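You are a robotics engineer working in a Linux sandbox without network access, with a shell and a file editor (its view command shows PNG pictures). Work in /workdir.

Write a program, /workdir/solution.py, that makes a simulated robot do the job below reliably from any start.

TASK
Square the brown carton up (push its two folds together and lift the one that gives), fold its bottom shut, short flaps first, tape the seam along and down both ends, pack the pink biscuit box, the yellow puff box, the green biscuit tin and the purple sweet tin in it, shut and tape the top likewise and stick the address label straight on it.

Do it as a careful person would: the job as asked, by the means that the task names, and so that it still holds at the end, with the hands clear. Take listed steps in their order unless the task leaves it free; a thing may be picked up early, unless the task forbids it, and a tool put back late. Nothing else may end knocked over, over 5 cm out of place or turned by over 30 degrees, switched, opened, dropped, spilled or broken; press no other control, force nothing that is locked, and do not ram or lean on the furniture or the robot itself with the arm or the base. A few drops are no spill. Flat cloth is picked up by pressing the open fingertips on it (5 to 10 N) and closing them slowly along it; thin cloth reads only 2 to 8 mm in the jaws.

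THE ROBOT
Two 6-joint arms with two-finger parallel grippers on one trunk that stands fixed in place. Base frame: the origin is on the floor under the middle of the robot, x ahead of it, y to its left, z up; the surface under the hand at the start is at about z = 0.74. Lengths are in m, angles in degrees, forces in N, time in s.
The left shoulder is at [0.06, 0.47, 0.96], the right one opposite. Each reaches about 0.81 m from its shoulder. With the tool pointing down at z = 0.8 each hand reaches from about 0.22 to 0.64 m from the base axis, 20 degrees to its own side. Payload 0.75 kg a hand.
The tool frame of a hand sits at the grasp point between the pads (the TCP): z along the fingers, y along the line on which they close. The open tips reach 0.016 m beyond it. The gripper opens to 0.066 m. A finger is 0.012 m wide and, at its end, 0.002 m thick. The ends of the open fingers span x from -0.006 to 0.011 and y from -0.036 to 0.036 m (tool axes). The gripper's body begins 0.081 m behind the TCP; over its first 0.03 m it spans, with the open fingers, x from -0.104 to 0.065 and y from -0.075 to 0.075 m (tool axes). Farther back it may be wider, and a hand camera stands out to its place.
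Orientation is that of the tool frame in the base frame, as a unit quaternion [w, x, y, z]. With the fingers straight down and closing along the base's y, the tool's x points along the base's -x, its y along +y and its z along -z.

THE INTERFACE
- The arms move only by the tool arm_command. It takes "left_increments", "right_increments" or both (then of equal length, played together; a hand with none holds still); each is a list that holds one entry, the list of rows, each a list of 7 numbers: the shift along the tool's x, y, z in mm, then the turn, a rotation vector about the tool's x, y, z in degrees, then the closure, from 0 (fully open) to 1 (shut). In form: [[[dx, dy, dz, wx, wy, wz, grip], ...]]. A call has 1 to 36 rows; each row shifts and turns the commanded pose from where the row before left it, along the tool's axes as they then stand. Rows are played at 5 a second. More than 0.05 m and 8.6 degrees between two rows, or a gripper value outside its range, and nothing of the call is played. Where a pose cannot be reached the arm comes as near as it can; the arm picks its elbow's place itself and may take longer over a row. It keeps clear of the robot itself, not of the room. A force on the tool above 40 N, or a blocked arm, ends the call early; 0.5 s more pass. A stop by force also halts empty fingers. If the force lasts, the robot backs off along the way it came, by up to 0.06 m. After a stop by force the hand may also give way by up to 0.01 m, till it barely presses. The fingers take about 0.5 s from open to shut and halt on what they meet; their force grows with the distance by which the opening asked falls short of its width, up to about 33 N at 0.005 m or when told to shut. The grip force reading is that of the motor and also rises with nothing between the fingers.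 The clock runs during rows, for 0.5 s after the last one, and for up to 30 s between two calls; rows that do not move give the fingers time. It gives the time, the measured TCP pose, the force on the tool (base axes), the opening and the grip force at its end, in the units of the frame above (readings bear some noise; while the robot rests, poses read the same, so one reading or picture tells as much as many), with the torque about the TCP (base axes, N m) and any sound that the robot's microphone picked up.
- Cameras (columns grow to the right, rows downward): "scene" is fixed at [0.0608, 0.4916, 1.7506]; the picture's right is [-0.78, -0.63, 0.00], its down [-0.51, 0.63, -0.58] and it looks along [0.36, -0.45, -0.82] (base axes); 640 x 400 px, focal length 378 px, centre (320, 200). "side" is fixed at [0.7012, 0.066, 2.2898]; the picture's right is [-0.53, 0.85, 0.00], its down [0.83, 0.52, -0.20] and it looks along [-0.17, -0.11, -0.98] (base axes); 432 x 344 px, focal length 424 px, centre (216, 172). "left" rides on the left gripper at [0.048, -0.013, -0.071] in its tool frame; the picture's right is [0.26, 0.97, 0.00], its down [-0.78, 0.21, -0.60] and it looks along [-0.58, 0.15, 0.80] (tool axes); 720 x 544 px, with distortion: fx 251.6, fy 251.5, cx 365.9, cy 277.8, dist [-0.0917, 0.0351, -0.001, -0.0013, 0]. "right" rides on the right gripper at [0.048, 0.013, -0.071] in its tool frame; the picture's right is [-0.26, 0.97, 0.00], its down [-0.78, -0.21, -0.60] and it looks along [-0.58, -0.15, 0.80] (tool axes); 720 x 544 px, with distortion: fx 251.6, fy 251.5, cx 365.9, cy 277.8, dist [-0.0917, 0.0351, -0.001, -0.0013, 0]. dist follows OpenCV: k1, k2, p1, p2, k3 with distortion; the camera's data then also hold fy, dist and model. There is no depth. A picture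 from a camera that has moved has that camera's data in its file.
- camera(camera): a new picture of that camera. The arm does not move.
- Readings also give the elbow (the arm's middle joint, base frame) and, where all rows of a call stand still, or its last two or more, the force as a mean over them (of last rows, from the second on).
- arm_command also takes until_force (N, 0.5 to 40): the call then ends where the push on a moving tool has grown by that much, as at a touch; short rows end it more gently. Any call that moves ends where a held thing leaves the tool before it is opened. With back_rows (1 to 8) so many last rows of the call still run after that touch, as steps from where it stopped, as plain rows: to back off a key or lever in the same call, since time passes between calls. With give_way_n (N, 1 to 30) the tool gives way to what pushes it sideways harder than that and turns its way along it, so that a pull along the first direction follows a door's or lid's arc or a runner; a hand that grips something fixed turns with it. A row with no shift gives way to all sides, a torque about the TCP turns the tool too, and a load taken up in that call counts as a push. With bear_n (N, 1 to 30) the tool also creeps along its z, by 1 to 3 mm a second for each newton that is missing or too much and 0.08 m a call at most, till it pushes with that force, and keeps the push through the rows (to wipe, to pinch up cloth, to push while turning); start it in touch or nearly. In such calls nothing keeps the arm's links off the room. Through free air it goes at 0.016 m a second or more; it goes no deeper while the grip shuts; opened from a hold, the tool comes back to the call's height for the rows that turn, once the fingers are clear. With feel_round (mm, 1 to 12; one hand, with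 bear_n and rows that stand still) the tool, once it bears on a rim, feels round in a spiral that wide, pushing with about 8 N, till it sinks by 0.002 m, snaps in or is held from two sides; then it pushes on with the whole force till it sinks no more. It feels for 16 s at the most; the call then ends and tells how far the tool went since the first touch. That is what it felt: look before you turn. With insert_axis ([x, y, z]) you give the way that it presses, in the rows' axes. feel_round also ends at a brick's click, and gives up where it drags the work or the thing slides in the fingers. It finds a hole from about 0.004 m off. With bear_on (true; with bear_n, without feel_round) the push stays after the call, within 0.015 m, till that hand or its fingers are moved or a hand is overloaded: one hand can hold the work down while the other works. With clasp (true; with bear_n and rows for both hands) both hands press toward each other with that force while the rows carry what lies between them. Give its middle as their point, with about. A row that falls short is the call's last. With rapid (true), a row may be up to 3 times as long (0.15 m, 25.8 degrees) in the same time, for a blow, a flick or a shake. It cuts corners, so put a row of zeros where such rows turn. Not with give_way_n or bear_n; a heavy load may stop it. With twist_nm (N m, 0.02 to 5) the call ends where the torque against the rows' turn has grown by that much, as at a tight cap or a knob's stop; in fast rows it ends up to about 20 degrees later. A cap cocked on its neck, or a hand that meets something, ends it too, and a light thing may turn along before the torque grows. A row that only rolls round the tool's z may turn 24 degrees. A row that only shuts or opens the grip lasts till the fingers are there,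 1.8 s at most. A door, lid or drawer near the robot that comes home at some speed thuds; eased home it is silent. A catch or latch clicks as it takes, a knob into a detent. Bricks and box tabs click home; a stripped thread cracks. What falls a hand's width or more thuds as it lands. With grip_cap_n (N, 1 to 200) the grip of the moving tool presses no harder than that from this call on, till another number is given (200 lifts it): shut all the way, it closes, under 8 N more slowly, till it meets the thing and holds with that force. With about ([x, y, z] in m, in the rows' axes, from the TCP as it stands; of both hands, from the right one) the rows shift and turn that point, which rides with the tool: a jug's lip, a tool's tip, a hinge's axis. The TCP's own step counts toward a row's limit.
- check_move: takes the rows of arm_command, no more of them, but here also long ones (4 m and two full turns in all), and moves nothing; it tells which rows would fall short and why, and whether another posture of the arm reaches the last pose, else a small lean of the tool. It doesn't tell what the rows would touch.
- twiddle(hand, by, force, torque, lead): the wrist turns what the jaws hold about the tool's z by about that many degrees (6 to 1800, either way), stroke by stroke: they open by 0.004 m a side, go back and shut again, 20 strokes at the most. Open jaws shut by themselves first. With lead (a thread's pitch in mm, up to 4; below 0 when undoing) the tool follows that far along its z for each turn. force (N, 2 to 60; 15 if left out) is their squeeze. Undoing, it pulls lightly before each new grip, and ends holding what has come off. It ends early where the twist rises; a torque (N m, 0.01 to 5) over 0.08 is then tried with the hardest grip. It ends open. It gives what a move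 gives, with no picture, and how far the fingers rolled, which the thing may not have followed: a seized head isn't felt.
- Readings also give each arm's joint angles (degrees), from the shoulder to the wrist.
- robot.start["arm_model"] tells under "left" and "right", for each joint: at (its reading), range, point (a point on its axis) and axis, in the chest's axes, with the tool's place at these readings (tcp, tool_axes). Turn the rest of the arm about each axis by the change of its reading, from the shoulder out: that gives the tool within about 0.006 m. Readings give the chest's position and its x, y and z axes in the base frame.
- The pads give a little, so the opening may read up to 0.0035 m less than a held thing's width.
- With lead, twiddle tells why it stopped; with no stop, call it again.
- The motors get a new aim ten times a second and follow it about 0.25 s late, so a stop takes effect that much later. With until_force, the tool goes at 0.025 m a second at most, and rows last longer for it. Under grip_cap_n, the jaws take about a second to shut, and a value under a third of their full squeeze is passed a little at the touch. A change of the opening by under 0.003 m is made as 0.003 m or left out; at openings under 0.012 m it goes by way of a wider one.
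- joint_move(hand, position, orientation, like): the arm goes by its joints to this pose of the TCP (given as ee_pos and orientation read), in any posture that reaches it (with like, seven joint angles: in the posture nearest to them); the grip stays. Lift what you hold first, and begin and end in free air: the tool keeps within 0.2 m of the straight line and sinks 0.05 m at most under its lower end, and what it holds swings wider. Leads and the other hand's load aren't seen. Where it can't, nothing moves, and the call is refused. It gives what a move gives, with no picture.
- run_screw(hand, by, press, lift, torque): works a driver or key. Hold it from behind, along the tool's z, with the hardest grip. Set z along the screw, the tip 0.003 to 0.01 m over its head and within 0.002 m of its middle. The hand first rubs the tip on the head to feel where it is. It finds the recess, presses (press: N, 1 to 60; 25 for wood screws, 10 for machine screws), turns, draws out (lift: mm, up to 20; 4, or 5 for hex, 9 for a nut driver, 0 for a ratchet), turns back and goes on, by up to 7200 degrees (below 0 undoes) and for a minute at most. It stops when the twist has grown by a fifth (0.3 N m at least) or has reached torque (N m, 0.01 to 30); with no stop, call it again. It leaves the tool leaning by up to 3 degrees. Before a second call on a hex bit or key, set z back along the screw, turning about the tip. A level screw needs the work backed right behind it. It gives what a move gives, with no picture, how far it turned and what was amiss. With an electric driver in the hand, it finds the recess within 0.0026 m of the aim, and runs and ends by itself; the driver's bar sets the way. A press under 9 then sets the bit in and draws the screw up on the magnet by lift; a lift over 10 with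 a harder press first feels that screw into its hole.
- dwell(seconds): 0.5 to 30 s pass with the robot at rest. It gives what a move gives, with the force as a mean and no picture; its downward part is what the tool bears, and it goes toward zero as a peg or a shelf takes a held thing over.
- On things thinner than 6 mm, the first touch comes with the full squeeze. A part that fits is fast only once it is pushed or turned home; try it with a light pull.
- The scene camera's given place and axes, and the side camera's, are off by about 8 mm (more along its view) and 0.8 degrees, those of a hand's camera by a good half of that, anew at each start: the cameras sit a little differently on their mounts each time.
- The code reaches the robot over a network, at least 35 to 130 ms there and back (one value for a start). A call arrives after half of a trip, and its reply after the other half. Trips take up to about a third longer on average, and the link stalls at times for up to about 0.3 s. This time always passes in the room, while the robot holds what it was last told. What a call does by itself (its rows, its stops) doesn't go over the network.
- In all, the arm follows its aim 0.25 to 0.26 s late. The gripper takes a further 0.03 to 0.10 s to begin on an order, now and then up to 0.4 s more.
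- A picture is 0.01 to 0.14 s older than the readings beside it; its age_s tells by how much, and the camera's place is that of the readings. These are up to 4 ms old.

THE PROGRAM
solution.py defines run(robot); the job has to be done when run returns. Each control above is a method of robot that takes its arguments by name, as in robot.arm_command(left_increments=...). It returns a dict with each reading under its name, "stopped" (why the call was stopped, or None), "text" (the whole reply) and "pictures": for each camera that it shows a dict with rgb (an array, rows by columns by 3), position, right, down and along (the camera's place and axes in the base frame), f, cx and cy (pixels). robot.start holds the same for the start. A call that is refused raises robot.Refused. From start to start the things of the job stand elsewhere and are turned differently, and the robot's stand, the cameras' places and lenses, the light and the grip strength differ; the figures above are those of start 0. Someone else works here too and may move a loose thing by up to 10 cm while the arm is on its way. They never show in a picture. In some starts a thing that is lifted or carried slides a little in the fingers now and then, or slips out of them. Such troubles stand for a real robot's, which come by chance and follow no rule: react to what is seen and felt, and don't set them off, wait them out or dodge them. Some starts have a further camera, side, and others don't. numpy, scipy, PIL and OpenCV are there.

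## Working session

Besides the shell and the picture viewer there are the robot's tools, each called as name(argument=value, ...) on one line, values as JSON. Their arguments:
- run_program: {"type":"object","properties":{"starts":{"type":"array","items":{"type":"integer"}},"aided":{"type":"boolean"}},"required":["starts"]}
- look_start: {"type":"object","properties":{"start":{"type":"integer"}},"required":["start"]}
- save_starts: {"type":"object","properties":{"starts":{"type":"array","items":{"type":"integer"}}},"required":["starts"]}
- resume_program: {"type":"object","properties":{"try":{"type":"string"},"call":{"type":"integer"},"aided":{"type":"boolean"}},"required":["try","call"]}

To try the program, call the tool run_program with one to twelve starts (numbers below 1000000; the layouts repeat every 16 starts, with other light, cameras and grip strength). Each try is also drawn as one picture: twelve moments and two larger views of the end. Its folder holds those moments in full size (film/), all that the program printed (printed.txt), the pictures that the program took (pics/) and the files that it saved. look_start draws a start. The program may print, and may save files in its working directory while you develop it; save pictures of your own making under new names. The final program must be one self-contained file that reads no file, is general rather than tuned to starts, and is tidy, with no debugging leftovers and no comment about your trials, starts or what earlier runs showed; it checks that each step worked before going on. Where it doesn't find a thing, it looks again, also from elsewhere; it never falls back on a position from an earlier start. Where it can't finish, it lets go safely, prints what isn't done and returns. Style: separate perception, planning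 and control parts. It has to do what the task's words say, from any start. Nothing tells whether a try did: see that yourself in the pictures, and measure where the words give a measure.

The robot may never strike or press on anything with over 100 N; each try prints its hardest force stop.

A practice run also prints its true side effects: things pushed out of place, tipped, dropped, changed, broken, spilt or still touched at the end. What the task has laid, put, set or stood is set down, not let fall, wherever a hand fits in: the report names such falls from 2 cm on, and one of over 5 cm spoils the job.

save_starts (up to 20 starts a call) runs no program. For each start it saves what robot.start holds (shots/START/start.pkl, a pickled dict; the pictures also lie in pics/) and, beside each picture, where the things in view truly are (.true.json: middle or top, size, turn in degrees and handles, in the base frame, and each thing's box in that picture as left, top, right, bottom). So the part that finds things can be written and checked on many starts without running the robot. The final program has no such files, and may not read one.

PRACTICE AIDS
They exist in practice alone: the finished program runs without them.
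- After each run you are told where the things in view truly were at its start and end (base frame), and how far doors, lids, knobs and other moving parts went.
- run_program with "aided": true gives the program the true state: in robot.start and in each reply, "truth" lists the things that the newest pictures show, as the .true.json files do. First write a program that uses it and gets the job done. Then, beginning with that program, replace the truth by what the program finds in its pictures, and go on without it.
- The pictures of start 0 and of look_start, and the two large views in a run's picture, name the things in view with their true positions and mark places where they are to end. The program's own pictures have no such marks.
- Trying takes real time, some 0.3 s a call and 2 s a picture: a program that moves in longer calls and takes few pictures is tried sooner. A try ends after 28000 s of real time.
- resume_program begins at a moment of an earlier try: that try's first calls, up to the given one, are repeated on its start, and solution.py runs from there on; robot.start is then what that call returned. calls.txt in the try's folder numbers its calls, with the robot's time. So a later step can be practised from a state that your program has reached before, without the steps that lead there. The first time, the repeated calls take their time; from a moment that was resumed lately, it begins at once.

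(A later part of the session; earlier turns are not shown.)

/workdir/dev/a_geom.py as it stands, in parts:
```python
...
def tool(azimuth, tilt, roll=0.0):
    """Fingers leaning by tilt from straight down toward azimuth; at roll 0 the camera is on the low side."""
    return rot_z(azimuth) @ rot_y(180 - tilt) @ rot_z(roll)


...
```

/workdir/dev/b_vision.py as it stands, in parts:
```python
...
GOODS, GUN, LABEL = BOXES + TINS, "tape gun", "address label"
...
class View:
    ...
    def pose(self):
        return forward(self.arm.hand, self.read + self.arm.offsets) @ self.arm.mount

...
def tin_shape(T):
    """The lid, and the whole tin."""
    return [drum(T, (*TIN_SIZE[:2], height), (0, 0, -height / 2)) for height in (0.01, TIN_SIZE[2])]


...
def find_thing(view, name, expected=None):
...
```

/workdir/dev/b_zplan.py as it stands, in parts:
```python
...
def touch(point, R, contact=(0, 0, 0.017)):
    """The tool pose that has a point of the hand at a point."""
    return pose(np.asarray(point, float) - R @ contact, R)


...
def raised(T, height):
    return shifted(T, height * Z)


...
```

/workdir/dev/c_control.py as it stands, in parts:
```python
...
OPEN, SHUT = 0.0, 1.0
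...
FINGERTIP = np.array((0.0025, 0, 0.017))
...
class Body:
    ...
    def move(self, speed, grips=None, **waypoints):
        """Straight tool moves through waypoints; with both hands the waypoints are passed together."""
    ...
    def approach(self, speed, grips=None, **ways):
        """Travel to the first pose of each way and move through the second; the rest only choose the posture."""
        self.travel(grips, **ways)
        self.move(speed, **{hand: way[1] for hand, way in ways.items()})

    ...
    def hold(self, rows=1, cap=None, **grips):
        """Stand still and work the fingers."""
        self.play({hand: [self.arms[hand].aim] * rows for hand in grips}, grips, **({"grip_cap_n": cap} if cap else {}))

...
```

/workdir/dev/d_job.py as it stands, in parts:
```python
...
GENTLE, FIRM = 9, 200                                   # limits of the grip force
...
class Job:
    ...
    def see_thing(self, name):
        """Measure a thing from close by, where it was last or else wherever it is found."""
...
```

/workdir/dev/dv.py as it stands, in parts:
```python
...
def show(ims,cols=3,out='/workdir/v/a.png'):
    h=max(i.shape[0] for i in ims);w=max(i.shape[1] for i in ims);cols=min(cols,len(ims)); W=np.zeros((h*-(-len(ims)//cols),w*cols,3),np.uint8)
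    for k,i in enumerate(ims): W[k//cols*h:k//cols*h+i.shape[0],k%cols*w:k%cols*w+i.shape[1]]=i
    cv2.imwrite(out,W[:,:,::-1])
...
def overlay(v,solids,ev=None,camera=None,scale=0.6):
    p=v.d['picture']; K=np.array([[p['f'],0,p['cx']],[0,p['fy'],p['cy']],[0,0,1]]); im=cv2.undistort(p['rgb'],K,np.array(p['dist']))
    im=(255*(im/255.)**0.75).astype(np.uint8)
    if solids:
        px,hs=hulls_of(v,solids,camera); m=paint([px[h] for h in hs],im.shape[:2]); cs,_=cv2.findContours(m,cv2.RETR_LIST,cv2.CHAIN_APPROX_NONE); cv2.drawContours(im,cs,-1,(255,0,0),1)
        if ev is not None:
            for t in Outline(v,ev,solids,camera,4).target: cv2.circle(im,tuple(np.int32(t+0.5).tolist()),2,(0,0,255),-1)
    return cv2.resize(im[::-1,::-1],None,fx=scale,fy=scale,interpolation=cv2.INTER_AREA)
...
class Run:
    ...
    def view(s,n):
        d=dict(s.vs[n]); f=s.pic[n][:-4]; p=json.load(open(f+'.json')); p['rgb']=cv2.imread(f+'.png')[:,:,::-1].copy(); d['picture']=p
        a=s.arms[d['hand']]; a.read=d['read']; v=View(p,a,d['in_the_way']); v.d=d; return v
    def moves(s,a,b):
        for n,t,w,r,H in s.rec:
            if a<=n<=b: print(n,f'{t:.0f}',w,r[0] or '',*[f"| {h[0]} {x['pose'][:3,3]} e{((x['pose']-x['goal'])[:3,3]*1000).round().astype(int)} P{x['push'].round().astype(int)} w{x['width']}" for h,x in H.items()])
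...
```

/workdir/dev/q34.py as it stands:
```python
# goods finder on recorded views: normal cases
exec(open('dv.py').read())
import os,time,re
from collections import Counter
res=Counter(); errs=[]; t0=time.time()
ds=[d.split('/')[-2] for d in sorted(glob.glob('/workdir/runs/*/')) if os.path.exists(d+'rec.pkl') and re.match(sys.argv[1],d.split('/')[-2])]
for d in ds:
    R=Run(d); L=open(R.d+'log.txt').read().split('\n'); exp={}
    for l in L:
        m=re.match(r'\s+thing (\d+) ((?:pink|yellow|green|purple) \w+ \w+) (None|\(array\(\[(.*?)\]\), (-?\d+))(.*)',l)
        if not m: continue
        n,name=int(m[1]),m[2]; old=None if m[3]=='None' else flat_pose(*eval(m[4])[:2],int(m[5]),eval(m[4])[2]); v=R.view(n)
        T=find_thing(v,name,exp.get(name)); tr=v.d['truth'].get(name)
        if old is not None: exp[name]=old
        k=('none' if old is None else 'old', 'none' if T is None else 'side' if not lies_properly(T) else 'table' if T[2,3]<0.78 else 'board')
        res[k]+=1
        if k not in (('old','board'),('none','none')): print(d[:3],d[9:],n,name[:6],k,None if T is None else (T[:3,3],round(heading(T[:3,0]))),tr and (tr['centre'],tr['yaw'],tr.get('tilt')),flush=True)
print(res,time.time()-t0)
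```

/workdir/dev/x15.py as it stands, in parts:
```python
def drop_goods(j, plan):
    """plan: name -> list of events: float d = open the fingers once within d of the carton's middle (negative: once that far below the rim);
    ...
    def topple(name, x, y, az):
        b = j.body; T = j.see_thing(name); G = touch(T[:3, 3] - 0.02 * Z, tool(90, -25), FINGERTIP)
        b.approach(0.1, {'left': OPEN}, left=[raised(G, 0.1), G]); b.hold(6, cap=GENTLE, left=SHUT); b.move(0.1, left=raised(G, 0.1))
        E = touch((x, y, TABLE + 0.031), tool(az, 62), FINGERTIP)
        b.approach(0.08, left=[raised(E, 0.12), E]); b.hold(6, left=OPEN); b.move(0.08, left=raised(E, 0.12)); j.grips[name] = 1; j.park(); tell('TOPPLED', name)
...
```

```bash
cd /workdir/dev; timeout 570 python3 q34.py '12[37]_' 2>&1 | tail -12
cat > /tmp/x.py <<'EOF'
RESUME='/workdir/runs/135_start406/state_332.pkl'
EOF
sed -i 's/        b = j.body; T = j.see_thing(name); G = touch(T\[:3, 3\] - 0.02 \* Z, tool(90, -25), FINGERTIP)/        b = j.body; T = j.see_thing(name); b.approach(0.1, {"left": OPEN}, left=[touch(T[:3, 3] + 0.05 * Z, tool(0, 10), FINGERTIP)]); b.hold(10, left=OPEN); b.move(0.1, left=touch(T[:3, 3] + 0.12 * Z, tool(0, 10), FINGERTIP)); T = j.see_thing(name); G = touch(T[:3, 3] - 0.02 * Z, tool(90, -25), FINGERTIP)/' x15.py
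cat x15.py >> /tmp/x.py
cat >> /tmp/x.py <<'EOF'
def EXPERIMENT(j):
    j.grips = Counter()
    drop_goods(j, zip(GOODS, ((), (), ((0.48, 0.2, -10),), ((0.5, 0.22, 10),))))
EOF
./mk /tmp/x.py; grep -n "def topple" -A3 x15.py
```

```text
123 216 112 pink b ('none', 'board') (array([0.291, 0.352, 0.784]), 1) None
127 219 106 green  ('none', 'board') (array([0.46 , 0.388, 0.785]), 0) None
127 236 392 purple ('none', 'board') (array([0.461, 0.38 , 0.785]), 0) None
127 236 395 purple ('none', 'board') (array([0.46 , 0.381, 0.785]), 0) None
Counter({('old', 'board'): 242, ('none', 'none'): 20, ('none', 'board'): 4}) 32.73862314224243
25:    def topple(name, x, y, az):
26-        b = j.body; T = j.see_thing(name); b.approach(0.1, {"left": OPEN}, left=[touch(T[:3, 3] + 0.05 * Z, tool(0, 10), FINGERTIP)]); b.hold(10, left=OPEN); b.move(0.1, left=touch(T[:3, 3] + 0.12 * Z, tool(0, 10), FINGERTIP)); T = j.see_thing(name); G = touch(T[:3, 3] - 0.02 * Z, tool(90, -25), FINGERTIP)
27-        b.approach(0.1, {'left': OPEN}, left=[raised(G, 0.1), G]); b.hold(6, cap=GENTLE, left=SHUT); b.move(0.1, left=raised(G, 0.1))
28-        E = touch((x, y, TABLE + 0.031), tool(az, 62), FINGERTIP)
```

resume_program(try="135_start406", call=332, aided=true)

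```text
start 406: the program ran to its end; ended at 623 s after 45 calls; force stops 0; side effects: none; picture: runs/144_start406/film.png
truly, at the start (base frame, m): brown carton middle [0.471, 0.01, 0.742], turned -116.0 degrees; pink biscuit box middle [0.491, 0.281, 0.766], turned 33.0 degrees; brown carton inside top [0.433, 0.028, 0.818], turned -116.0 degrees; yellow puff box middle [0.439, 0.361, 0.766], turned 33.0 degrees; green biscuit tin middle [0.582, 0.34, 0.766], turned 33.0 degrees; purple sweet tin middle [0.529, 0.42, 0.766], turned 33.0 degrees; address label middle [0.673, -0.36, 0.815], turned -92.0 degrees; brown carton back bottom flap middle [0.327, -0.086, 0.751], turned to 0.0 degrees (shut 90.0, open 0.0); order board middle [0.503, 0.346, 0.744], turned 33.0 degrees; brown carton back wall middle [0.404, -0.125, 0.751], turned to 178.0 degrees (shut 90.0, open 0.0); brown carton front bottom flap middle [0.393, 0.048, 0.742], turned to 0.0 degrees (shut 90.0, open 0.0); brown carton left bottom flap middle [0.412, 0.078, 0.748], turned to 0.0 degrees (shut 90.0, open 0.0); brown carton back top flap middle [0.482, -0.163, 0.751], turned to 0.0 degrees (shut 90.0, open 0.0); brown carton left wall middle [0.486, 0.041, 0.748], turned to 2.0 degrees (shut 90.0, open 0.0); brown carton front top flap middle [0.548, -0.028, 0.742], turned to 0.0 degrees (shut 90.0, open 0.0); brown carton left top flap middle [0.56, 0.005, 0.748], turned to 0.0 degrees (shut 90.0, open 0.0)
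truly, at the end (base frame, m): brown carton middle [0.451, -0.017, 0.79], turned -89.0 degrees; pink biscuit box middle [0.41, -0.02, 0.765], turned 93.0 degrees; brown carton inside top [0.374, -0.019, 0.748], turned -89.0 degrees; yellow puff box middle [0.34, -0.02, 0.765], turned 91.0 degrees; green biscuit tin middle [0.582, 0.34, 0.766], turned 33.0 degrees; purple sweet tin middle [0.529, 0.42, 0.766], turned 33.0 degrees; address label middle [0.673, -0.36, 0.815], turned -92.0 degrees; order board middle [0.503, 0.346, 0.744], turned 33.0 degrees; brown carton right top flap middle [0.377, -0.134, 0.872], turned to -0.0 degrees (shut 90.0, open 0.0); blue tape gun middle [0.467, -0.375, 0.769], turned 11.0 degrees; brown carton right wall middle [0.376, -0.134, 0.79], turned to 87.4 degrees (shut 90.0, open 0.0); brown carton left top flap middle [0.371, 0.09, 0.872], turned to 0.0 degrees (shut 90.0, open 0.0); brown carton left wall middle [0.371, 0.09, 0.79], turned to 87.4 degrees (shut 90.0, open 0.0); brown carton right bottom flap middle [0.374, -0.096, 0.746], turned to 90.0 degrees (shut 90.0, open 0.0); brown carton front top flap middle [0.471, -0.017, 0.87], turned to -32.5 degrees (shut 90.0, open 0.0); brown carton back top flap middle [0.275, -0.028, 0.869], turned to -35.3 degrees (shut 90.0, open 0.0)
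truly, parts that move: brown carton back bottom flap turns from 90 (shut) to 0 (open) degrees: 0 at the start, 0 to 90.4 on the way, 90.3 at the end; brown carton back wall turns from 90 (shut) to 0 (open) degrees: 178 at the start, 92.6 to 178 on the way, 92.6 at the end; brown carton front bottom flap turns from 90 (shut) to 0 (open) degrees: 0 at the start, 0 to 90.4 on the way, 90.3 at the end; brown carton left bottom flap turns from 90 (shut) to 0 (open) degrees: 0 at the start, 0 to 92.3 on the way, 90 at the end; brown carton back top flap turns from 90 (shut) to 0 (open) degrees: 0 at the start, -35.5 to 0 on the way, -35.3 at the end; brown carton left wall turns from 90 (shut) to 0 (open) degrees: 2 at the start, 2 to 87.4 on the way, 87.4 at the end; brown carton front top flap turns from 90 (shut) to 0 (open) degrees: 0 at the start, -32.6 to 0 on the way, -32.5 at the end; brown carton left top flap turns from 90 (shut) to 0 (open) degrees: 0 at the start, 0 to 0 on the way, 0 at the end
EXC
```

```bash
cd /workdir/dev; ls ../runs | tail -3; cat gl; ./gl 144 | tail -40; tail -30 ../runs/144_start406/printed.txt
```

```text
143_start406
144_start406
dry
#!/bin/bash
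W=${W:-150} /workdir/dev/lg $1 | grep -v "^ [0-9]* [lr] p\|> let_go\|> park\|> see_goods\|> pack\|dropped \[" | sed -E 's/ (biscuit|puff|sweet) (box|tin)//g; s/[()]//g; s/\b0\./\./g; s/, / /g' | awk '{k=$1$3$4; if ($4=="None" && k==p) next; p=k; print}'
144_start406/
 carton [335 336] 'upright' [.373 -.025] [1 -3 -36 -31 1 3] 189 5 100 .1s | mid [ .374 -.023 .79 ] yaw 1.0 tilt 90 bbf~90 btf=-36
 thing 340 pink [.491 .28  .784] 33 [0 1] true [.491 .281 .766] yaw 33.0 tilt 0
 goods 344 pink [.488 .28  .784] 33 [0 1] true [.491 .281 .766] yaw 33.0 tilt 0
END 352 pink true [.409 -.02 .766] yaw 93.0 tilt 0 in rim [ .036 .004 -.073]
 carton [356 357] 'upright' [.376 -.025] [1 -3 -36 -31 1 3] 193 3 100 .1s | mid [ .378 -.022 .79 ] yaw 1.0 tilt 90 bbf~90 btf=-35
 thing 361 yellow [.439 .361 .784] 34 [0 1] true [.439 .361 .766] yaw 33.0 tilt 0
 goods 365 yellow [.436 .361 .784] 33 [0 1] true [.439 .361 .766] yaw 33.0 tilt 0
END 373 yellow true [.34 -.02 .765] yaw 91.0 tilt 0 in rim [-.036 .006 -.074]
 thing 376 green [.581 .34  .785] 0 [0 1] true [.582 .34 .766] yaw 33.0 tilt 0
Traceback most recent call last:
 File "solution.py" line 2357 in run
 if EXPERIMENT: EXPERIMENTJOB
 ~~~~~~~~~~^^^^^
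 File "solution.py" line 2422 in EXPERIMENT
 drop_goodsj zipGOODS   .48 .2 -10, .5 .22 10,
 ~~~~~~~~~~^^^^^^^^^^^^^^^^^^^^^^^^^^^^^^^^^^^^^^^^^^^^^^^^^^^^^^^^^^^^^^^^^^
 File "solution.py" line 2410 in drop_goods
 if isinstancee tuple: topplename *e; todo[0] = events.pop0 if events else None
 ~~~~~~^^^^^^^^^^
 File "solution.py" line 2400 in topple
 b = j.body; T = j.see_thingname; b.approach0.1 {"left": OPEN} left=[touchT[:3 3] + .05 * Z tool0 10 FINGERTIP]; b.hold10 left=OPEN;
 ~~~~~~~~~~^^^^^^^^^^^^^^^^^^^^^^^^^^^^^^^^^^^^^^^^^^^^^^^^^^^^^^^^^^^^^^^^^^^^^^^^^^^^^^^^
 File "solution.py" line 1462 in approach
 self.movespeed **{hand: way[1] for hand way in ways.items}
 ~~~^^^
IndexError: list index out of range

end 377 623.2 mid [ .374 -.022 .79 ] yaw 1.0 tilt 90 bbf~90 btf=-35 fbf~90 ftf=-32 lbf~90 lw=87 rbf=90 
EXC
```

```bash
cd /workdir/dev; python3 - <<'EOF'
s=open('x15.py').read().split('\n')
i=next(k for k,l in enumerate(s) if l.startswith('    def topple'))
s[i+1:i+3]=['''        b = j.body
        for _ in range(3):
            T = j.see_thing(name); G = touch(T[:3, 3] - 0.02 * Z, tool(90, -25), FINGERTIP)
            b.approach(0.1, {'left': OPEN}, left=[raised(G, 0.1), G]); b.hold(6, cap=GENTLE, left=SHUT); held = j.left.width > 0.04
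            if not held: b.hold(4, left=OPEN)
            b.move(0.1, left=raised(G, 0.1))
            if held: break''']
open('x15.py','w').write('\n'.join(s))
EOF
sed -n 24,37p x15.py
echo "RESUME='/workdir/runs/135_start406/state_332.pkl'" > /tmp/x.py; cat x15.py >> /tmp/x.py
cat >> /tmp/x.py <<'EOF'
def EXPERIMENT(j):
    j.grips = Counter()
    drop_goods(j, zip(GOODS, ((), (), ((0.48, 0.2, -10),), ((0.5, 0.22, 10),))))
EOF
./mk /tmp/x.py; grep -n "sleep\|dwell" a_geom.py b_vision.py b_zplan.py c_control.py d_job.py z_run.py
```

```text
        TAP.camera(camera='scene'); log(tag, TAP.n, name, true_thing(name), 'in rim', at(inv(j.carton.rim), TAP.truth[name]['centre']))
    def topple(name, x, y, az):
        b = j.body
        for _ in range(3):
            T = j.see_thing(name); G = touch(T[:3, 3] - 0.02 * Z, tool(90, -25), FINGERTIP)
            b.approach(0.1, {'left': OPEN}, left=[raised(G, 0.1), G]); b.hold(6, cap=GENTLE, left=SHUT); held = j.left.width > 0.04
            if not held: b.hold(4, left=OPEN)
            b.move(0.1, left=raised(G, 0.1))
            if held: break
        E = touch((x, y, TABLE + 0.031), tool(az, 62), FINGERTIP)
        b.approach(0.08, left=[raised(E, 0.12), E]); b.hold(6, left=OPEN); b.move(0.08, left=raised(E, 0.12)); j.grips[name] = 1; j.park(); tell('TOPPLED', name)
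    for name, events in plan:
        events = list(events); fails = 0
        while fails < 3:
```

resume_program(try="135_start406", call=332, aided=true)

```text
start 406: the program ran to its end; ended at 1064 s after 344 calls; force stops 0; side effects: none; picture: runs/145_start406/film.png
truly, at the start (base frame, m): brown carton middle [0.471, 0.01, 0.742], turned -116.0 degrees; pink biscuit box middle [0.491, 0.281, 0.766], turned 33.0 degrees; brown carton inside top [0.433, 0.028, 0.818], turned -116.0 degrees; yellow puff box middle [0.439, 0.361, 0.766], turned 33.0 degrees; green biscuit tin middle [0.582, 0.34, 0.766], turned 33.0 degrees; purple sweet tin middle [0.529, 0.42, 0.766], turned 33.0 degrees; address label middle [0.673, -0.36, 0.815], turned -92.0 degrees; brown carton back bottom flap middle [0.327, -0.086, 0.751], turned to 0.0 degrees (shut 90.0, open 0.0); order board middle [0.503, 0.346, 0.744], turned 33.0 degrees; brown carton back wall middle [0.404, -0.125, 0.751], turned to 178.0 degrees (shut 90.0, open 0.0); brown carton front bottom flap middle [0.393, 0.048, 0.742], turned to 0.0 degrees (shut 90.0, open 0.0); brown carton left bottom flap middle [0.412, 0.078, 0.748], turned to 0.0 degrees (shut 90.0, open 0.0); brown carton back top flap middle [0.482, -0.163, 0.751], turned to 0.0 degrees (shut 90.0, open 0.0); brown carton left wall middle [0.486, 0.041, 0.748], turned to 2.0 degrees (shut 90.0, open 0.0); brown carton front top flap middle [0.548, -0.028, 0.742], turned to 0.0 degrees (shut 90.0, open 0.0); brown carton left top flap middle [0.56, 0.005, 0.748], turned to 0.0 degrees (shut 90.0, open 0.0)
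truly, at the end (base frame, m): brown carton middle [0.451, -0.016, 0.79], turned -89.0 degrees; pink biscuit box middle [0.413, -0.022, 0.765], turned 91.0 degrees; brown carton inside top [0.374, -0.018, 0.748], turned -89.0 degrees; yellow puff box middle [0.341, -0.018, 0.765], turned 91.0 degrees; green biscuit tin middle [0.407, -0.026, 0.802], turned 137.0 degrees; purple sweet tin middle [0.531, 0.044, 0.768], turned -73.0 degrees; address label middle [0.673, -0.36, 0.815], turned -92.0 degrees; brown carton right top flap middle [0.377, -0.133, 0.872], turned to -0.0 degrees (shut 90.0, open 0.0); blue tape gun middle [0.467, -0.375, 0.769], turned 11.0 degrees; order board middle [0.503, 0.346, 0.744], turned 33.0 degrees; brown carton left top flap middle [0.371, 0.09, 0.872], turned to 0.0 degrees (shut 90.0, open 0.0); brown carton right wall middle [0.377, -0.133, 0.79], turned to 87.4 degrees (shut 90.0, open 0.0); brown carton left wall middle [0.371, 0.09, 0.79], turned to 87.4 degrees (shut 90.0, open 0.0); brown carton right bottom flap middle [0.374, -0.095, 0.746], turned to 90.0 degrees (shut 90.0, open 0.0); brown carton front top flap middle [0.471, -0.016, 0.87], turned to -32.4 degrees (shut 90.0, open 0.0); brown carton back top flap middle [0.275, -0.027, 0.869], turned to -35.3 degrees (shut 90.0, open 0.0)
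truly, parts that move: brown carton back bottom flap turns from 90 (shut) to 0 (open) degrees: 0 at the start, 0 to 90.4 on the way, 90.3 at the end; brown carton back wall turns from 90 (shut) to 0 (open) degrees: 178 at the start, 92.6 to 178 on the way, 92.6 at the end; brown carton front bottom flap turns from 90 (shut) to 0 (open) degrees: 0 at the start, 0 to 90.4 on the way, 90.3 at the end; brown carton left bottom flap turns from 90 (shut) to 0 (open) degrees: 0 at the start, 0 to 92.3 on the way, 90 at the end; brown carton back top flap turns from 90 (shut) to 0 (open) degrees: 0 at the start, -35.5 to 0 on the way, -35.3 at the end; brown carton left wall turns from 90 (shut) to 0 (open) degrees: 2 at the start, 2 to 87.4 on the way, 87.4 at the end; brown carton front top flap turns from 90 (shut) to 0 (open) degrees: 0 at the start, -32.6 to 0 on the way, -32.4 at the end; brown carton left top flap turns from 90 (shut) to 0 (open) degrees: 0 at the start, 0 to 0 on the way, 0 at the end
```

```bash
cd /workdir/dev; ./gl 145 | grep -v "^ carton\|see_in_carton\|? dropped" | tail -90
```

```text
145_start406/
 thing 340 pink [.491 .28  .784] 33 [0 1] true [.491 .281 .766] yaw 33.0 tilt 0
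 goods 344 pink [.488 .28  .784] 33 [0 1] true [.491 .281 .766] yaw 33.0 tilt 0
END 352 pink true [.411 -.022 .765] yaw 92.0 tilt 0 in rim [ .038 .002 -.074]
 thing 361 yellow [.439 .361 .784] 34 [0 1] true [.439 .361 .766] yaw 33.0 tilt 0
 goods 365 yellow [.436 .361 .784] 33 [0 1] true [.439 .361 .766] yaw 33.0 tilt 0
END 373 yellow true [.341 -.018 .765] yaw 91.0 tilt 0 in rim [-.036 .006 -.074]
 thing 376 green [.581 .34  .785] 0 [0 1] true [.582 .34 .766] yaw 33.0 tilt 0
TOPPLED 387 green true [.474 .191 .768] yaw -104.0 tilt 88 in rim [ .098 .215 -.071]
 goods 395 green None true [.474 .191 .768] yaw -104.0 tilt 88
 goods 398 green [.449 .192 .776] -113 [1 0] true [.474 .191 .768] yaw -104.0 tilt 88
 thing 401 green None true [.474 .191 .768] yaw -104.0 tilt 88
 thing 410 green [.458 .201 .776] -98 [1 0] true [.474 .191 .768] yaw -104.0 tilt 88
 thing 413 green [.454 .193 .768] -102 [1 0] true [.474 .191 .768] yaw -104.0 tilt 88
 > lead green call 413 t=684
 TROUBLE 417 the green is not in the fingers ['lead' 2193 'require' 1517]
 ? the green is not in the fingers
LANDED 427 green true [.389 .183 .768] yaw 132.0 tilt 88 in rim [ .021 .206 -.071]
 goods 435 green None true [.389 .183 .768] yaw 132.0 tilt 88
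 thing 441 green [.376 .17  .768] -49 [1 0] true [.389 .183 .768] yaw 132.0 tilt 88
 > lead green call 441 t=728
 thing 452 green [.584 .341 .785] 0 [0 1] true [.586 .34 .766] yaw 139.0 tilt 0
 goods 456 green [.584 .34  .785] 0 [0 1] true [.586 .34 .766] yaw 139.0 tilt 0
END 464 green true [.407 -.026 .802] yaw 137.0 tilt 0 in rim [ .034 -.004 -.036]
 thing 467 purple [.529 .421 .785] 0 [0 1] true [.529 .421 .766] yaw 33.0 tilt 0
TOPPLED 478 purple true [.531 .044 .768] yaw -73.0 tilt 88 in rim [ .16 .063 -.071]
 goods 486 purple None true [.531 .044 .768] yaw -73.0 tilt 88
 thing 492 purple None true [.531 .044 .768] yaw -73.0 tilt 88
 thing 504 purple [.516 .04  .768] -64 [1 0] true [.531 .044 .768] yaw -73.0 tilt 88
 thing 507 purple None true [.531 .044 .768] yaw -73.0 tilt 88
 TROUBLE 534 the purple is not seen ['see_goods' 2082 'see_thing' 1613]
 ? the purple is not seen
LANDED 544 purple true [.531 .044 .768] yaw -73.0 tilt 88 in rim [ .16 .064 -.071]
 goods 552 purple None true [.531 .044 .768] yaw -73.0 tilt 88
 thing 558 purple None true [.531 .044 .768] yaw -73.0 tilt 88
 thing 570 purple [.517 .039 .768] -63 [1 0] true [.531 .044 .768] yaw -73.0 tilt 88
 thing 573 purple None true [.531 .044 .768] yaw -73.0 tilt 88
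 TROUBLE 600 the purple is not seen ['see_goods' 2082 'see_thing' 1613]
 ? the purple is not seen
LANDED 610 purple true [.531 .044 .768] yaw -73.0 tilt 88 in rim [ .16 .063 -.071]
 goods 618 purple None true [.531 .044 .768] yaw -73.0 tilt 88
 thing 624 purple None true [.531 .044 .768] yaw -73.0 tilt 88
 thing 636 purple [.517 .039 .768] -64 [1 0] true [.531 .044 .768] yaw -73.0 tilt 88
 thing 639 purple None true [.531 .044 .768] yaw -73.0 tilt 88
 TROUBLE 666 the purple is not seen ['see_goods' 2082 'see_thing' 1613]
 ? the purple is not seen
LANDED 676 purple true [.531 .044 .768] yaw -73.0 tilt 88 in rim [ .16 .064 -.071]
FAILED purple
end 676 1063.5 mid [ .374 -.021 .79 ] yaw 1.0 tilt 90 bbf~90 btf=-35 fbf~90 ftf=-32 lbf~90 lw=87 rbf=90 
```

View /workdir/runs/145_start406/film.png

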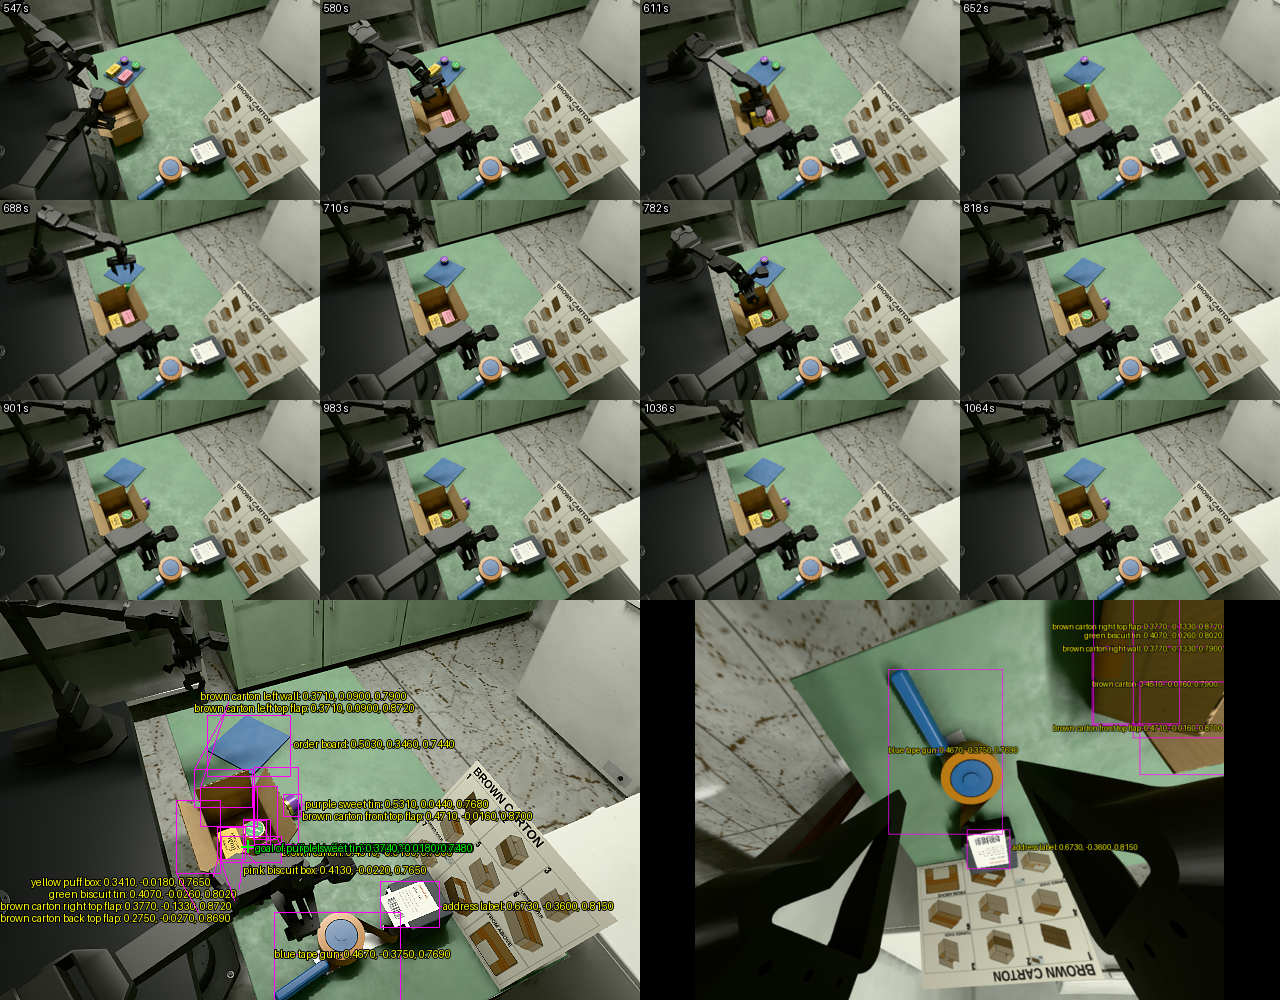

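```bash
cd /workdir/dev; cat > /tmp/q.py <<'EOF'
exec(open('dv.py').read())
R=Run('145'); R.moves(411,420); R.moves(441,450)
for n,t,w,r,H in R.rec:
    if n in (414,415,416,417,442,443,444,445): print(n, {h:(x['pose'][:3,1].round(2),x['pose'][:3,2].round(2)) for h,x in H.items()})
ims=[]
for n in (401,404,407,410,413,441,504,507,510):
    if n in R.vs:
        v=R.view(n); name=GOODS[2 if n<450 else 3]; T=find_thing(v,name); print(n,v.pose[:3,3],None if T is None else T[:3,3]); ims.append(overlay(v,[] if T is None else tin_shape(T),scale=0.55))
show(ims,3)
EOF
python3 /tmp/q.py; grep -n "^ *41[3-8] " ../runs/145_start406/log.txt | cut -c1-260
```

```text
411 683 ('look', 1591)  | l [0.447 0.215 0.951] e[-2  1 -1] P[0 0 0] w0.0658
412 684 ('look', 1592)  | l [0.447 0.216 0.95 ] e[-2  1 -2] P[0 0 0] w0.0658
414 688 ('lead', 2184)  | l [0.469 0.194 0.894] e[-4  2 -1] P[0 0 0] w0.0658
415 690 ('lead', 2184)  | l [0.469 0.194 0.85 ] e[-3  2  0] P[0 0 0] w0.0658
416 691 ('lead', 2186)  | l [0.469 0.194 0.794] e[-3  2 -1] P[0 0 0] w0.0658
417 696 ('lead', 2192)  | l [0.468 0.196 0.79 ] e[-5  4 -5] P[0 0 0] w0.0
418 698 ('let_go', 2212)  | l [0.468 0.196 0.79 ] e[-5  4 -5] P[0 0 0] w0.0141
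419 699 ('let_go', 2215)  | l [0.469 0.196 0.821] e[-4  4 -4] P[0 0 0] w0.0141
420 700 ('let_go', 2215)  | l [0.469 0.196 0.871] e[-4  4 -4] P[0 0 0] w0.0141
442 733 ('lead', 2184)  | l [0.386 0.187 0.894] e[-3  3 -1] P[0 0 0] w0.0659
443 734 ('lead', 2184)  | l [0.385 0.187 0.85 ] e[-3  3  0] P[0 0 0] w0.0659
444 736 ('lead', 2186)  | l [0.385 0.186 0.795] e[-4  2  0] P[0 0 0] w0.0659
445 739 ('lead', 2192)  | l [0.384 0.187 0.794] e[-4  3 -1] P[0 0 0] w0.0366
446 745 ('lead', 2195)  | l [0.505 0.288 0.856] e[-6  3 -3] P[0 0 0] w0.0366
447 750 ('lead', 2195)  | l [0.576 0.348 0.798] e[-5  3 -1] P[0 0 0] w0.0366
448 752 ('lead', 2196)  | l [0.577 0.348 0.798] e[-4  3 -2] P[0 0 0] w0.0658
449 755 ('lead', 2198)  | l [0.6   0.408 0.907] e[-7  1 -6] P[0 0 0] w0.0656
450 760 ('look', 1591)  | l [0.545 0.337 0.97 ] e[-4  2 -3] P[0 0 0] w0.0656
414 {'left': (array([-0.98,  0.21,  0.  ]), array([-0.,  0., -1.]))}
415 {'left': (array([-0.98,  0.21,  0.  ]), array([-0., -0., -1.]))}
416 {'left': (array([-0.98,  0.21,  0.  ]), array([-0., -0., -1.]))}
417 {'left': (array([-0.98,  0.21,  0.01]), array([-0.01,  0.  , -1.  ]))}
442 {'left': (array([-0.75, -0.66, -0.  ]), array([-0.,  0., -1.]))}
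443 {'left': (array([-0.75, -0.66, -0.  ]), array([-0.,  0., -1.]))}
444 {'left': (array([-0.75, -0.66, -0.  ]), array([-0.,  0., -1.]))}
445 {'left': (array([-0.75, -0.66,  0.  ]), array([-0.,  0., -1.]))}
401 [0.514 0.35  1.027] None
404 [0.487 0.355 1.112] None
407 [0.471 0.258 1.084] None
410 [0.477 0.434 1.084] [0.458 0.201 0.776]
413 [0.393 0.206 1.017] [0.454 0.193 0.768]
441 [0.389 0.199 1.011] [0.376 0.17  0.768]
504 [0.341 0.376 1.099] [0.516 0.04  0.768]
507 [0.415 0.075 0.998] None
510 [0.395 0.099 1.078] None
29:    417  l p [0.468 0.196 0.79 ] err [-4.8  4.2 -4.6] F [-1.1, 0.3, 0.9] w 0.0
30:    417  r p [ 0.397 -0.347  1.007] err [ 3.4  1.7 -0.9] F [0.0, -0.9, 0.0] w 0.0659
```

View /workdir/v/a.png

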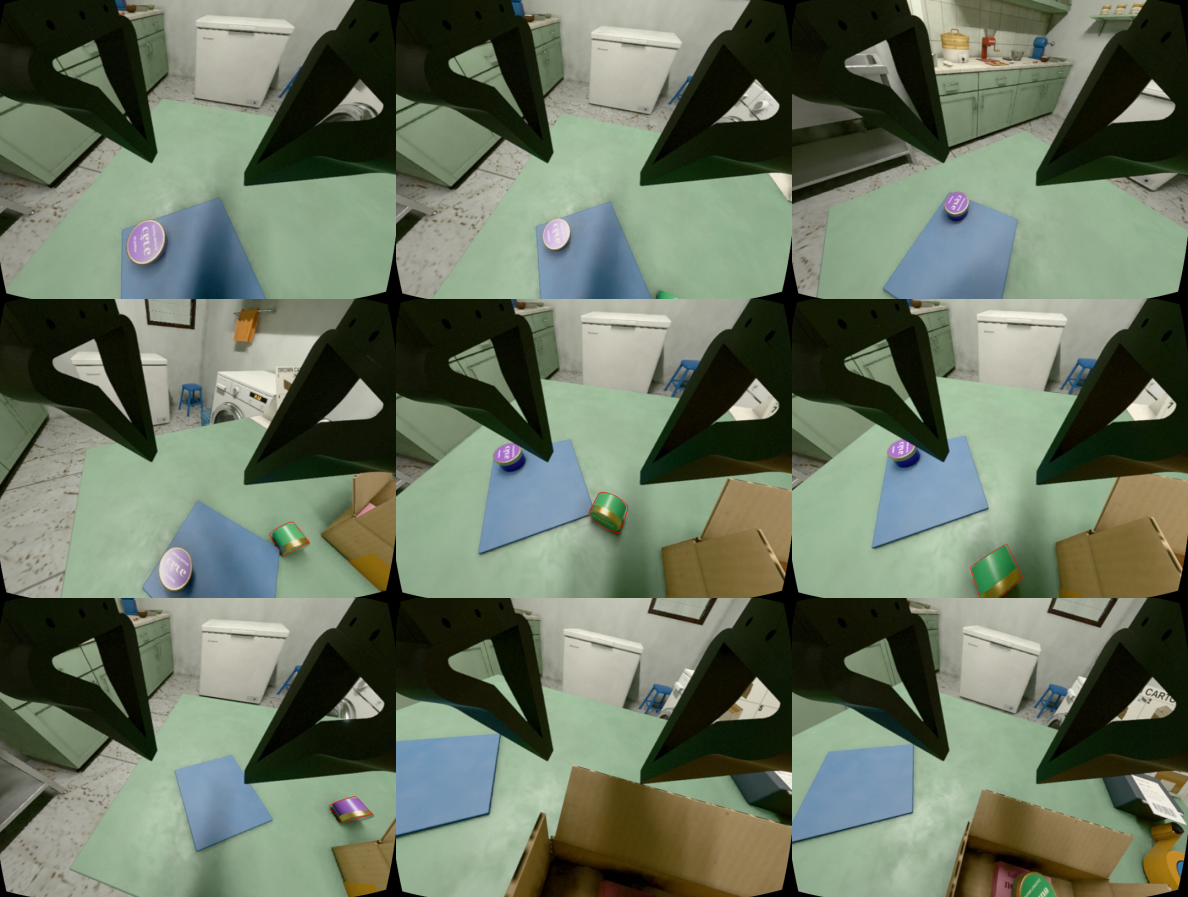

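```bash
cd /workdir/dev; cat drop; cat x12.py; for r in 128 129 130 131 132 133; do d=$(ls -d ../runs/${r}_*/); echo $d; grep -m2 "DROP\|LANDED" $d/log.txt | cut -c1-200; grep -c "> lead_gun" $d/log.txt; tail -3 $d/log.txt | cut -c1-200; done; cat harness.py | sed -n 1,140p | cut -c1-220 | tail -45
```

```text
#!/bin/bash
cd /workdir/dev; (echo "RESUME='/workdir/runs/$1/state_$2.pkl'; DROP_ROW=$3"; cat x12.py) > /tmp/x.py; ./mk /tmp/x.py
def EXPERIMENT(j):
    # open the fingers at a given row after the gun has been gripped, as a slip would
    send = Body.send; left = [None]
    def slipping(b, steps, options):
        if j.right.held is GUN_OUTLINE and 'right' in steps and left[0] != -1:
            if left[0] is None: left[0] = DROP_ROW
            n = len(steps['right'])
            if left[0] < n:
                k = max(1, left[0]); left[0] = -1
                send(b, {h: s[:k] for h, s in steps.items()}, options); status('DROP')
                a = j.right; a.held, a.load = NOTHING, NO_LOAD
                b.hold(6, right=OPEN); raise Trouble('dropped')
            left[0] -= n
        return send(b, steps, options)
    Body.send = slipping
    try: j.take_gun(); j.lane_tried = True; j.run_tape(j.carton.rim); j.put_gun_back()
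    except Trouble: j.let_go(False)
    snap('fallen', ('right',)); log(true_thing(GUN))
    for _ in range(3):
        try: j.tidy_gun(); break
        except Trouble: j.let_go(False)
    snap('end'); log(true_thing(GUN)); j.park()
../runs/128_start227/
3
true [0.458, -0.406, 0.769] yaw 10.0 tilt 0
  > park  call 313 t=474
end 314 478.2 mid [ 0.377 -0.033  0.864] yaw 57.0 tilt 90 bbf=53 btf~0 bw=93 fbf=53 ftf=1 lbf=97 ltf~0 lw~87 rbf=98 rtf=1 rw=87 
../runs/129_start217/
    245 DROP l p [ 0.358 -0.012  0.93 ] err [-2.  -2.4  0.4] F [-1.5, 0.6, 12.5] w 0.0648
    245 DROP r p [ 0.443 -0.399  0.937] err [-0.2  1.8 -0.5] F [1.1, 0.5, -1.5] w 0.0217
2
true [0.36, -0.379, 0.769] yaw 9.0 tilt 0
  > park  call 287 t=472
end 288 474.0 mid [ 0.396 -0.038  0.864] yaw 57.0 tilt 90 bbf~53 btf~1 bw=93 fbf=53 ftf=1 lbf~97 ltf~0 lw~87 rbf=99 rtf=-0 rw=87 
../runs/130_start218/
    251 DROP l p [ 0.361 -0.018  0.931] err [-1.3 -0.4  1. ] F [-1.5, 1.8, 12.6] w 0.0652
    251 DROP r p [ 0.556 -0.435  1.036] err [ 1.1 -0.8 -6.6] F [0.5, -0.3, -8.2] w 0.0218
6
true [0.501, -0.408, 0.794] yaw 174.0 tilt 22
  > park  call 375 t=600
end 376 600.6 mid [ 0.406 -0.016  0.864] yaw 60.0 tilt 90 bbf=53 btf~0 bw=93 fbf=53 ftf=1 lbf=97 ltf~0 lw=87 rbf=96 rtf~-0 rw~87 
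../runs/131_start219/
    256 DROP l p [ 0.361 -0.013  0.929] err [-1.  -0.9 -0.6] F [0.3, -0.2, 12.8] w 0.0644
    256 DROP r p [ 0.563 -0.382  1.102] err [-1.7  2.3 -3.7] F [-5.1, 1.2, -4.5] w 0.0219
0
true [0.609, -0.427, 0.857] yaw 117.0 tilt 90
  > park  call 385 t=560
end 386 560.8 mid [ 0.404 -0.039  0.864] yaw 56.0 tilt 90 bbf=53 btf~0 bw=93 fbf=53 ftf=1 lbf=95 ltf~0 lw=87 rbf~95 rtf=-0 rw~87 
../runs/132_start218/
4
true [0.462, -0.372, 0.769] yaw 9.0 tilt 0
  > park  call 407 t=685
end 408 686.9 mid [ 0.406 -0.016  0.864] yaw 59.0 tilt 90 bbf=53 btf~0 bw=93 fbf=53 ftf=0 lbf=97 ltf~0 lw~87 rbf=96 rtf~-0 rw=87 
../runs/133_start221/
    245 DROP l p [ 0.359 -0.017  0.929] err [-0.1 -0.7 -0.5] F [-0.3, 1.5, 12.6] w 0.0654
    245 DROP r p [ 0.469 -0.424  0.929] err [-1.8  0.9 -3. ] F [-3.3, 1.6, -2.8] w 0.0217
1
true [0.409, -0.421, 0.769] yaw 9.0 tilt 0
  > park  call 276 t=418
end 277 422.0 mid [ 0.4   -0.041  0.864] yaw 58.0 tilt 90 bbf=53 bw~93 fbf=53 ftf=1 lbf~99 ltf~0 lw~87 rbf=98 rtf=-0 rw=87 
    for c in cams: TAP.camera(camera=c)
    log('    snap', TAP.n, tag, true_carton(), TAP.truth.get('brown carton right wall', {}).get('centre'))
def save(tag):
    b = JOB.body; r = b.robot; b.robot = None
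    for a in b.arms.values(): a.blind = np.packbits(a.blind) if np.ndim(a.blind) == 2 else a.blind
    def plain(o):
        if isinstance(o, (Body, Arm, Carton, Obstacle, Job)): return ('@', type(o).__name__, plain(vars(o)))
        if isinstance(o, dict): return {k: plain(v) for k, v in o.items()}
        return o
    pickle.dump((TAP.n, STEP[0], plain(JOB), TAP.truth), open(f'state_{tag}.pkl', 'wb')); b.robot = r
    for a in b.arms.values(): a.blind = np.unpackbits(a.blind).reshape(544, 720) > 0 if np.ndim(a.blind) == 1 else a.blind
def revive(o):
    if isinstance(o, tuple) and o and isinstance(o[0], str) and o[0] == '@':
        c = globals()[o[1]]; x = Arm('left') if c is Arm else c.__new__(c); x.__dict__.update(revive(o[2]))
        if c is Arm and np.ndim(x.blind) == 1: x.blind = np.unpackbits(x.blind).reshape(544, 720) > 0
        return x
    return {k: revive(v) for k, v in o.items()} if isinstance(o, dict) else o
STEP = [0]; RESUME = None; STOP = None; FIRST = None; TRIES = 4; EXPERIMENT = None
final_run = run
def run(robot):
    global TAP, JOB
    TAP = Tap(robot); _spy_vision(); _spy_job(); JOB = Job(TAP); first = 0
    if RESUME:
        TAP.n, first, state, truth = pickle.load(open(RESUME, 'rb')); TAP.truth = {**truth, **TAP.truth}; old = revive(state)
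        JOB.body.__dict__.update({k: v for k, v in vars(old.body).items() if k != 'robot'})
        JOB.__dict__.update({k: v for k, v in vars(old).items() if k not in ('body', 'left', 'right')}); JOB.left, JOB.right = JOB.body.arms.values()
        if len(JOB.right.held): JOB.right.held = GUN_OUTLINE if len(JOB.right.held) > 8 else LABEL_OUTLINE
    try:
        if EXPERIMENT: EXPERIMENT(JOB)
        else:
            steps = JOB.steps(); every = Job.steps; count = {}
            def numbered(i, what, step):
                def f():
                    STEP[0] = i; count[i] = count.get(i, 0) + 1; log(f'== {i} {what}')
                    if count[i] > TRIES: raise SystemExit
                    return step()
                return what, f
            JOB.steps = lambda: [numbered(i, *s) for i, s in enumerate(steps)][first if FIRST is None else FIRST:STOP]
            real = Job; js = JOB.steps; del JOB.__dict__['steps']; real.steps = lambda s: js(); new = Job.__new__; Job.__init__ = lambda s, r: None; Job.__new__ = lambda c, *a: JOB
            final_run(TAP)
    except SystemExit: log('gave up')
    except Exception: log(traceback.format_exc()); print('EXC')
    log('end', TAP.n, TAP.clock, true_carton()); T = TAP.truth
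    if T.get('address label', {}).get('centre', [0, 0, 0])[2] > 0.83 and JOB.carton: log('label', wrap(T['address label']['yaw'] - T['brown carton']['yaw'], 90), (at(inv(JOB.carton.rim), T['address label']['centre']) * 1
    pickle.dump((REC, VIEWS), open('rec.pkl', 'wb')); save('end')
```

```bash
cd /workdir/dev; sed -n 1,150p d_job.py
```

```text
# ======================================================================
# The job
# ======================================================================

CALIBRATION_POSTURES = {
    "left": [(51, 18, 100, 58, 60, 28), (56, 36, 79, 50, 43, 38), (50, 44, 59, 43, 90, 53),
             (54, 30, 77, 10, 99, -20), (58, 45, 48, -39, 99, -61), (47, 34, 71, -32, 67, -86),
             (45, 27, 87, -29, 30, -117), (53, 50, 51, -9, 34, -160), (67, 29, 94, -55, 67, -29),
             (40, 46, 55, -164, -39, 21), (50, 44, 59, -137, -90, -127), (57, 52, 49, 138, -58, 46),
             (53, 40, 74, 144, -23, 55), (61, 31, 78, 129, -70, 90), (51, 42, 55, 154, -95, 117),
             (41, 48, 60, 42, 33, 164)],
    "right": [(38, 14, 107, 40, 76, -4), (44, 46, 63, 35, 104, 2), (66, 25, 94, -41, 88, -25),
              (52, 49, 51, -38, 92, -84), (64, 48, 58, -45, 48, -155), (36, 35, 74, -14, 35, -150),
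              (43, 18, 102, -59, 30, -84), (51, 34, 82, -124, -47, -102), (57, 40, 60, -153, -90, -110),
              (37, 35, 76, -164, -24, 6), (66, 31, 85, 159, -21, -6), (50, 43, 55, 148, -49, 30),
              (42, 39, 65, 161, -93, 102), (62, 20, 101, 124, -66, 119), (55, 28, 97, 65, 35, 36),
              (54, 38, 75, 11, 29, 164)]}
SURVEY = ((0.43, 0.37, 0, 5), (0.33, 0.37, 0, 0), (0.5, 0.33, -40, 25),        # x, y, azimuth, tilt
          (0.4, 0.2, -20, 0), (0.34, 0.38, -60, 15), (0.45, 0.52, 20, 5), (0.6, 0.4, 0, 25))
CLOSE_LOOKS = ((0, 5, 0.25), (0, 0, 0.34), (40, 15, 0.33), (-40, 15, 0.33))     # azimuth, tilt, distance
SQUEEZES = ((0.02, 15), (0.017, 17), (0.023, 17))       # opening of the right fingers, force
LANES = (0.0, -0.007, 0.007)                            # how far beside the seam the roller aims
TAPING_PLACE = flat_pose(0.40, -0.038, 51)              # aslant, to spare the right shoulder at the far end
HANDLE_WIDTHS, ROLL_WIDTHS, GOODS_HEIGHTS = (0.019, 0.034), (0.043, 0.064), (0.031, 0.042)
GENTLE, FIRM = 9, 200                                   # limits of the grip force
BOTH_OPEN = dict.fromkeys(SIDE, OPEN)
BOTH_POINTED = dict.fromkeys(SIDE, closure(0.002))


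def require(condition, otherwise):
    if not condition:
        raise Trouble(otherwise)


def is_near(A, B, distance, degrees=180):
    D = inv(A) @ B
    return np.linalg.norm(D[:2, 3]) < distance and abs(heading(D[:3, 0])) <= degrees


def outlooks(hand):
    """Target, azimuth, tilt and distance of views that cover a hand's side of the table."""
    return [((x, y * SIDE[hand], TABLE + 0.04), azimuth * SIDE[hand], tilt, 0.33) for x, y, azimuth, tilt in SURVEY]


def both(pose_of):
    return {hand: pose_of(hand) for hand in SIDE}


class Job:
    """The steps of the job. Each looks first, and raises Trouble unless it sees or feels that it has worked."""

    def __init__(self, robot):
        self.body = Body(robot)
        self.left, self.right = self.body.arms.values()
        self.carton = None
        self.things, self.surveyed, self.grips = {}, {}, Counter()
        self.squeezes = cycle(SQUEEZES)
        self.lanes = deque(LANES)
        self.lane_tried = False
        self.gun_home = None
        self.label_taken = False

    def steps(self):
        def shutting(side):
            return [(f"fold the short flaps of the {side}", self.fold_short_flaps),
                    (f"fold the long flaps of the {side}", self.fold_long_flaps), (f"tape the {side}", self.tape_seam)]

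        return [("find the carton", self.calibrate), ("find the other things", self.survey),
                ("square the carton up", self.square_up), ("stand it bottom up", self.stand_up), *shutting("bottom"),
                ("set the carton straight", self.set_straight), ("turn it over", self.turn_over),
                ("open its flaps wide", self.spread_flaps),
                *((f"pack the {name}", partial(self.pack, name)) for name in GOODS),
                *shutting("top"), ("stick the label on", self.stick_label), ("take the hands away", self.park)]

    # ---- looking

    def calibrate(self):
        body, views = self.body, []
        for hand in SIDE:
            body.place(hand, forward(hand, PARK))
        for hand, postures in CALIBRATION_POSTURES.items():
            for posture in postures:
                body.swing(**{hand: [np.array(posture, float)]})
                views += body.views(hand)
            body.swing(**{hand: [PARK]})
        carton = calibrate(views)
        require(carton, "the flat carton is not seen, or it was moved meanwhile")
        for arm in body.arms.values():
            arm.aim, arm.synced = arm.joints, False
        self.expect(carton)

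    def survey(self):
        for hand, names in (("left", GOODS), ("right", (GUN, LABEL))):
            for outlook in outlooks(hand):
                missing = [name for name in names if name not in self.things]
                if missing:
                    view = self.look(hand, *outlook)
                    found = {name: find_thing(view, name) for name in missing}
                    self.things.update({name: place for name, place in found.items() if place is not None})
        missing = [name for name in (*GOODS, GUN, LABEL) if name not in self.things]
        require(not missing, "not seen: " + ", ".join(missing))
        self.surveyed = dict(self.things)
        self.body.obstacles["leaflet"] = Obstacle(self.things[LABEL], [(0.11, -0.4, -0.1), (0.4, 0.25, 0.2)])

    def look(self, hand, target, azimuth, tilt, distance):
        self.body.travel({hand: OPEN}, **{hand: [viewpoint(hand, np.array(target), azimuth, tilt, distance)]})
        return self.body.views(hand)[0]

    def see_thing(self, name):
        """Measure a thing from close by, where it was last or else wherever it is found."""
        hand = "left" if name in GOODS else "right"

        def look_for(expected, *outlook):
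            view = self.look(hand, *outlook)
            view.in_the_way += self.carton.solids() if name in GOODS else []
            return find_thing(view, name, expected)

        for outlook in [None, *outlooks(hand)]:
            last = self.things[name] if outlook is None else look_for(None, *outlook)
            for angles in CLOSE_LOOKS if last is not None else ():
                place = look_for(last, last[:3, 3], *angles)
                if place is not None and not is_near(place, last, 0.06):
                    closer = look_for(place, place[:3, 3], *CLOSE_LOOKS[0])
                    place = place if closer is None else closer
                if place is not None:
                    self.things[name] = place
                    return place
        raise Trouble(f"the {name} is not seen")

    def expect(self, carton):
        frame = flat_pose(carton.x, carton.y, carton.yaw)
        self.body.obstacles["carton"] = Obstacle(frame, at(inv(frame), np.vstack(carton.solids())))
        self.carton = carton
        return carton

    def see_carton(self, *others, spread=(3, 8, 8, 8, 8), hands=tuple(SIDE)):
        """Measure the carton, which is as expected or like one of the others."""
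        target = self.carton.middle[:3, 3]
        for azimuth, tilt, distance in ((50, 30, 0.33), (25, 20, 0.38), (80, 35, 0.38)):
            poses = {hand: [viewpoint(hand, target, -SIDE[hand] * azimuth, tilt, distance)] for hand in hands}
            self.body.travel(dict.fromkeys(hands, OPEN), **poses)
            carton = find_carton(self.body.views(*hands), [self.carton, *others], np.array(spread, float))
            if carton:
                return self.expect(carton)
        raise Trouble("the carton is not seen as it should be")

    def push_both(self, frame, left, right):
        self.body.press(left=frame[:3, :3] @ left, right=frame[:3, :3] @ right)
```

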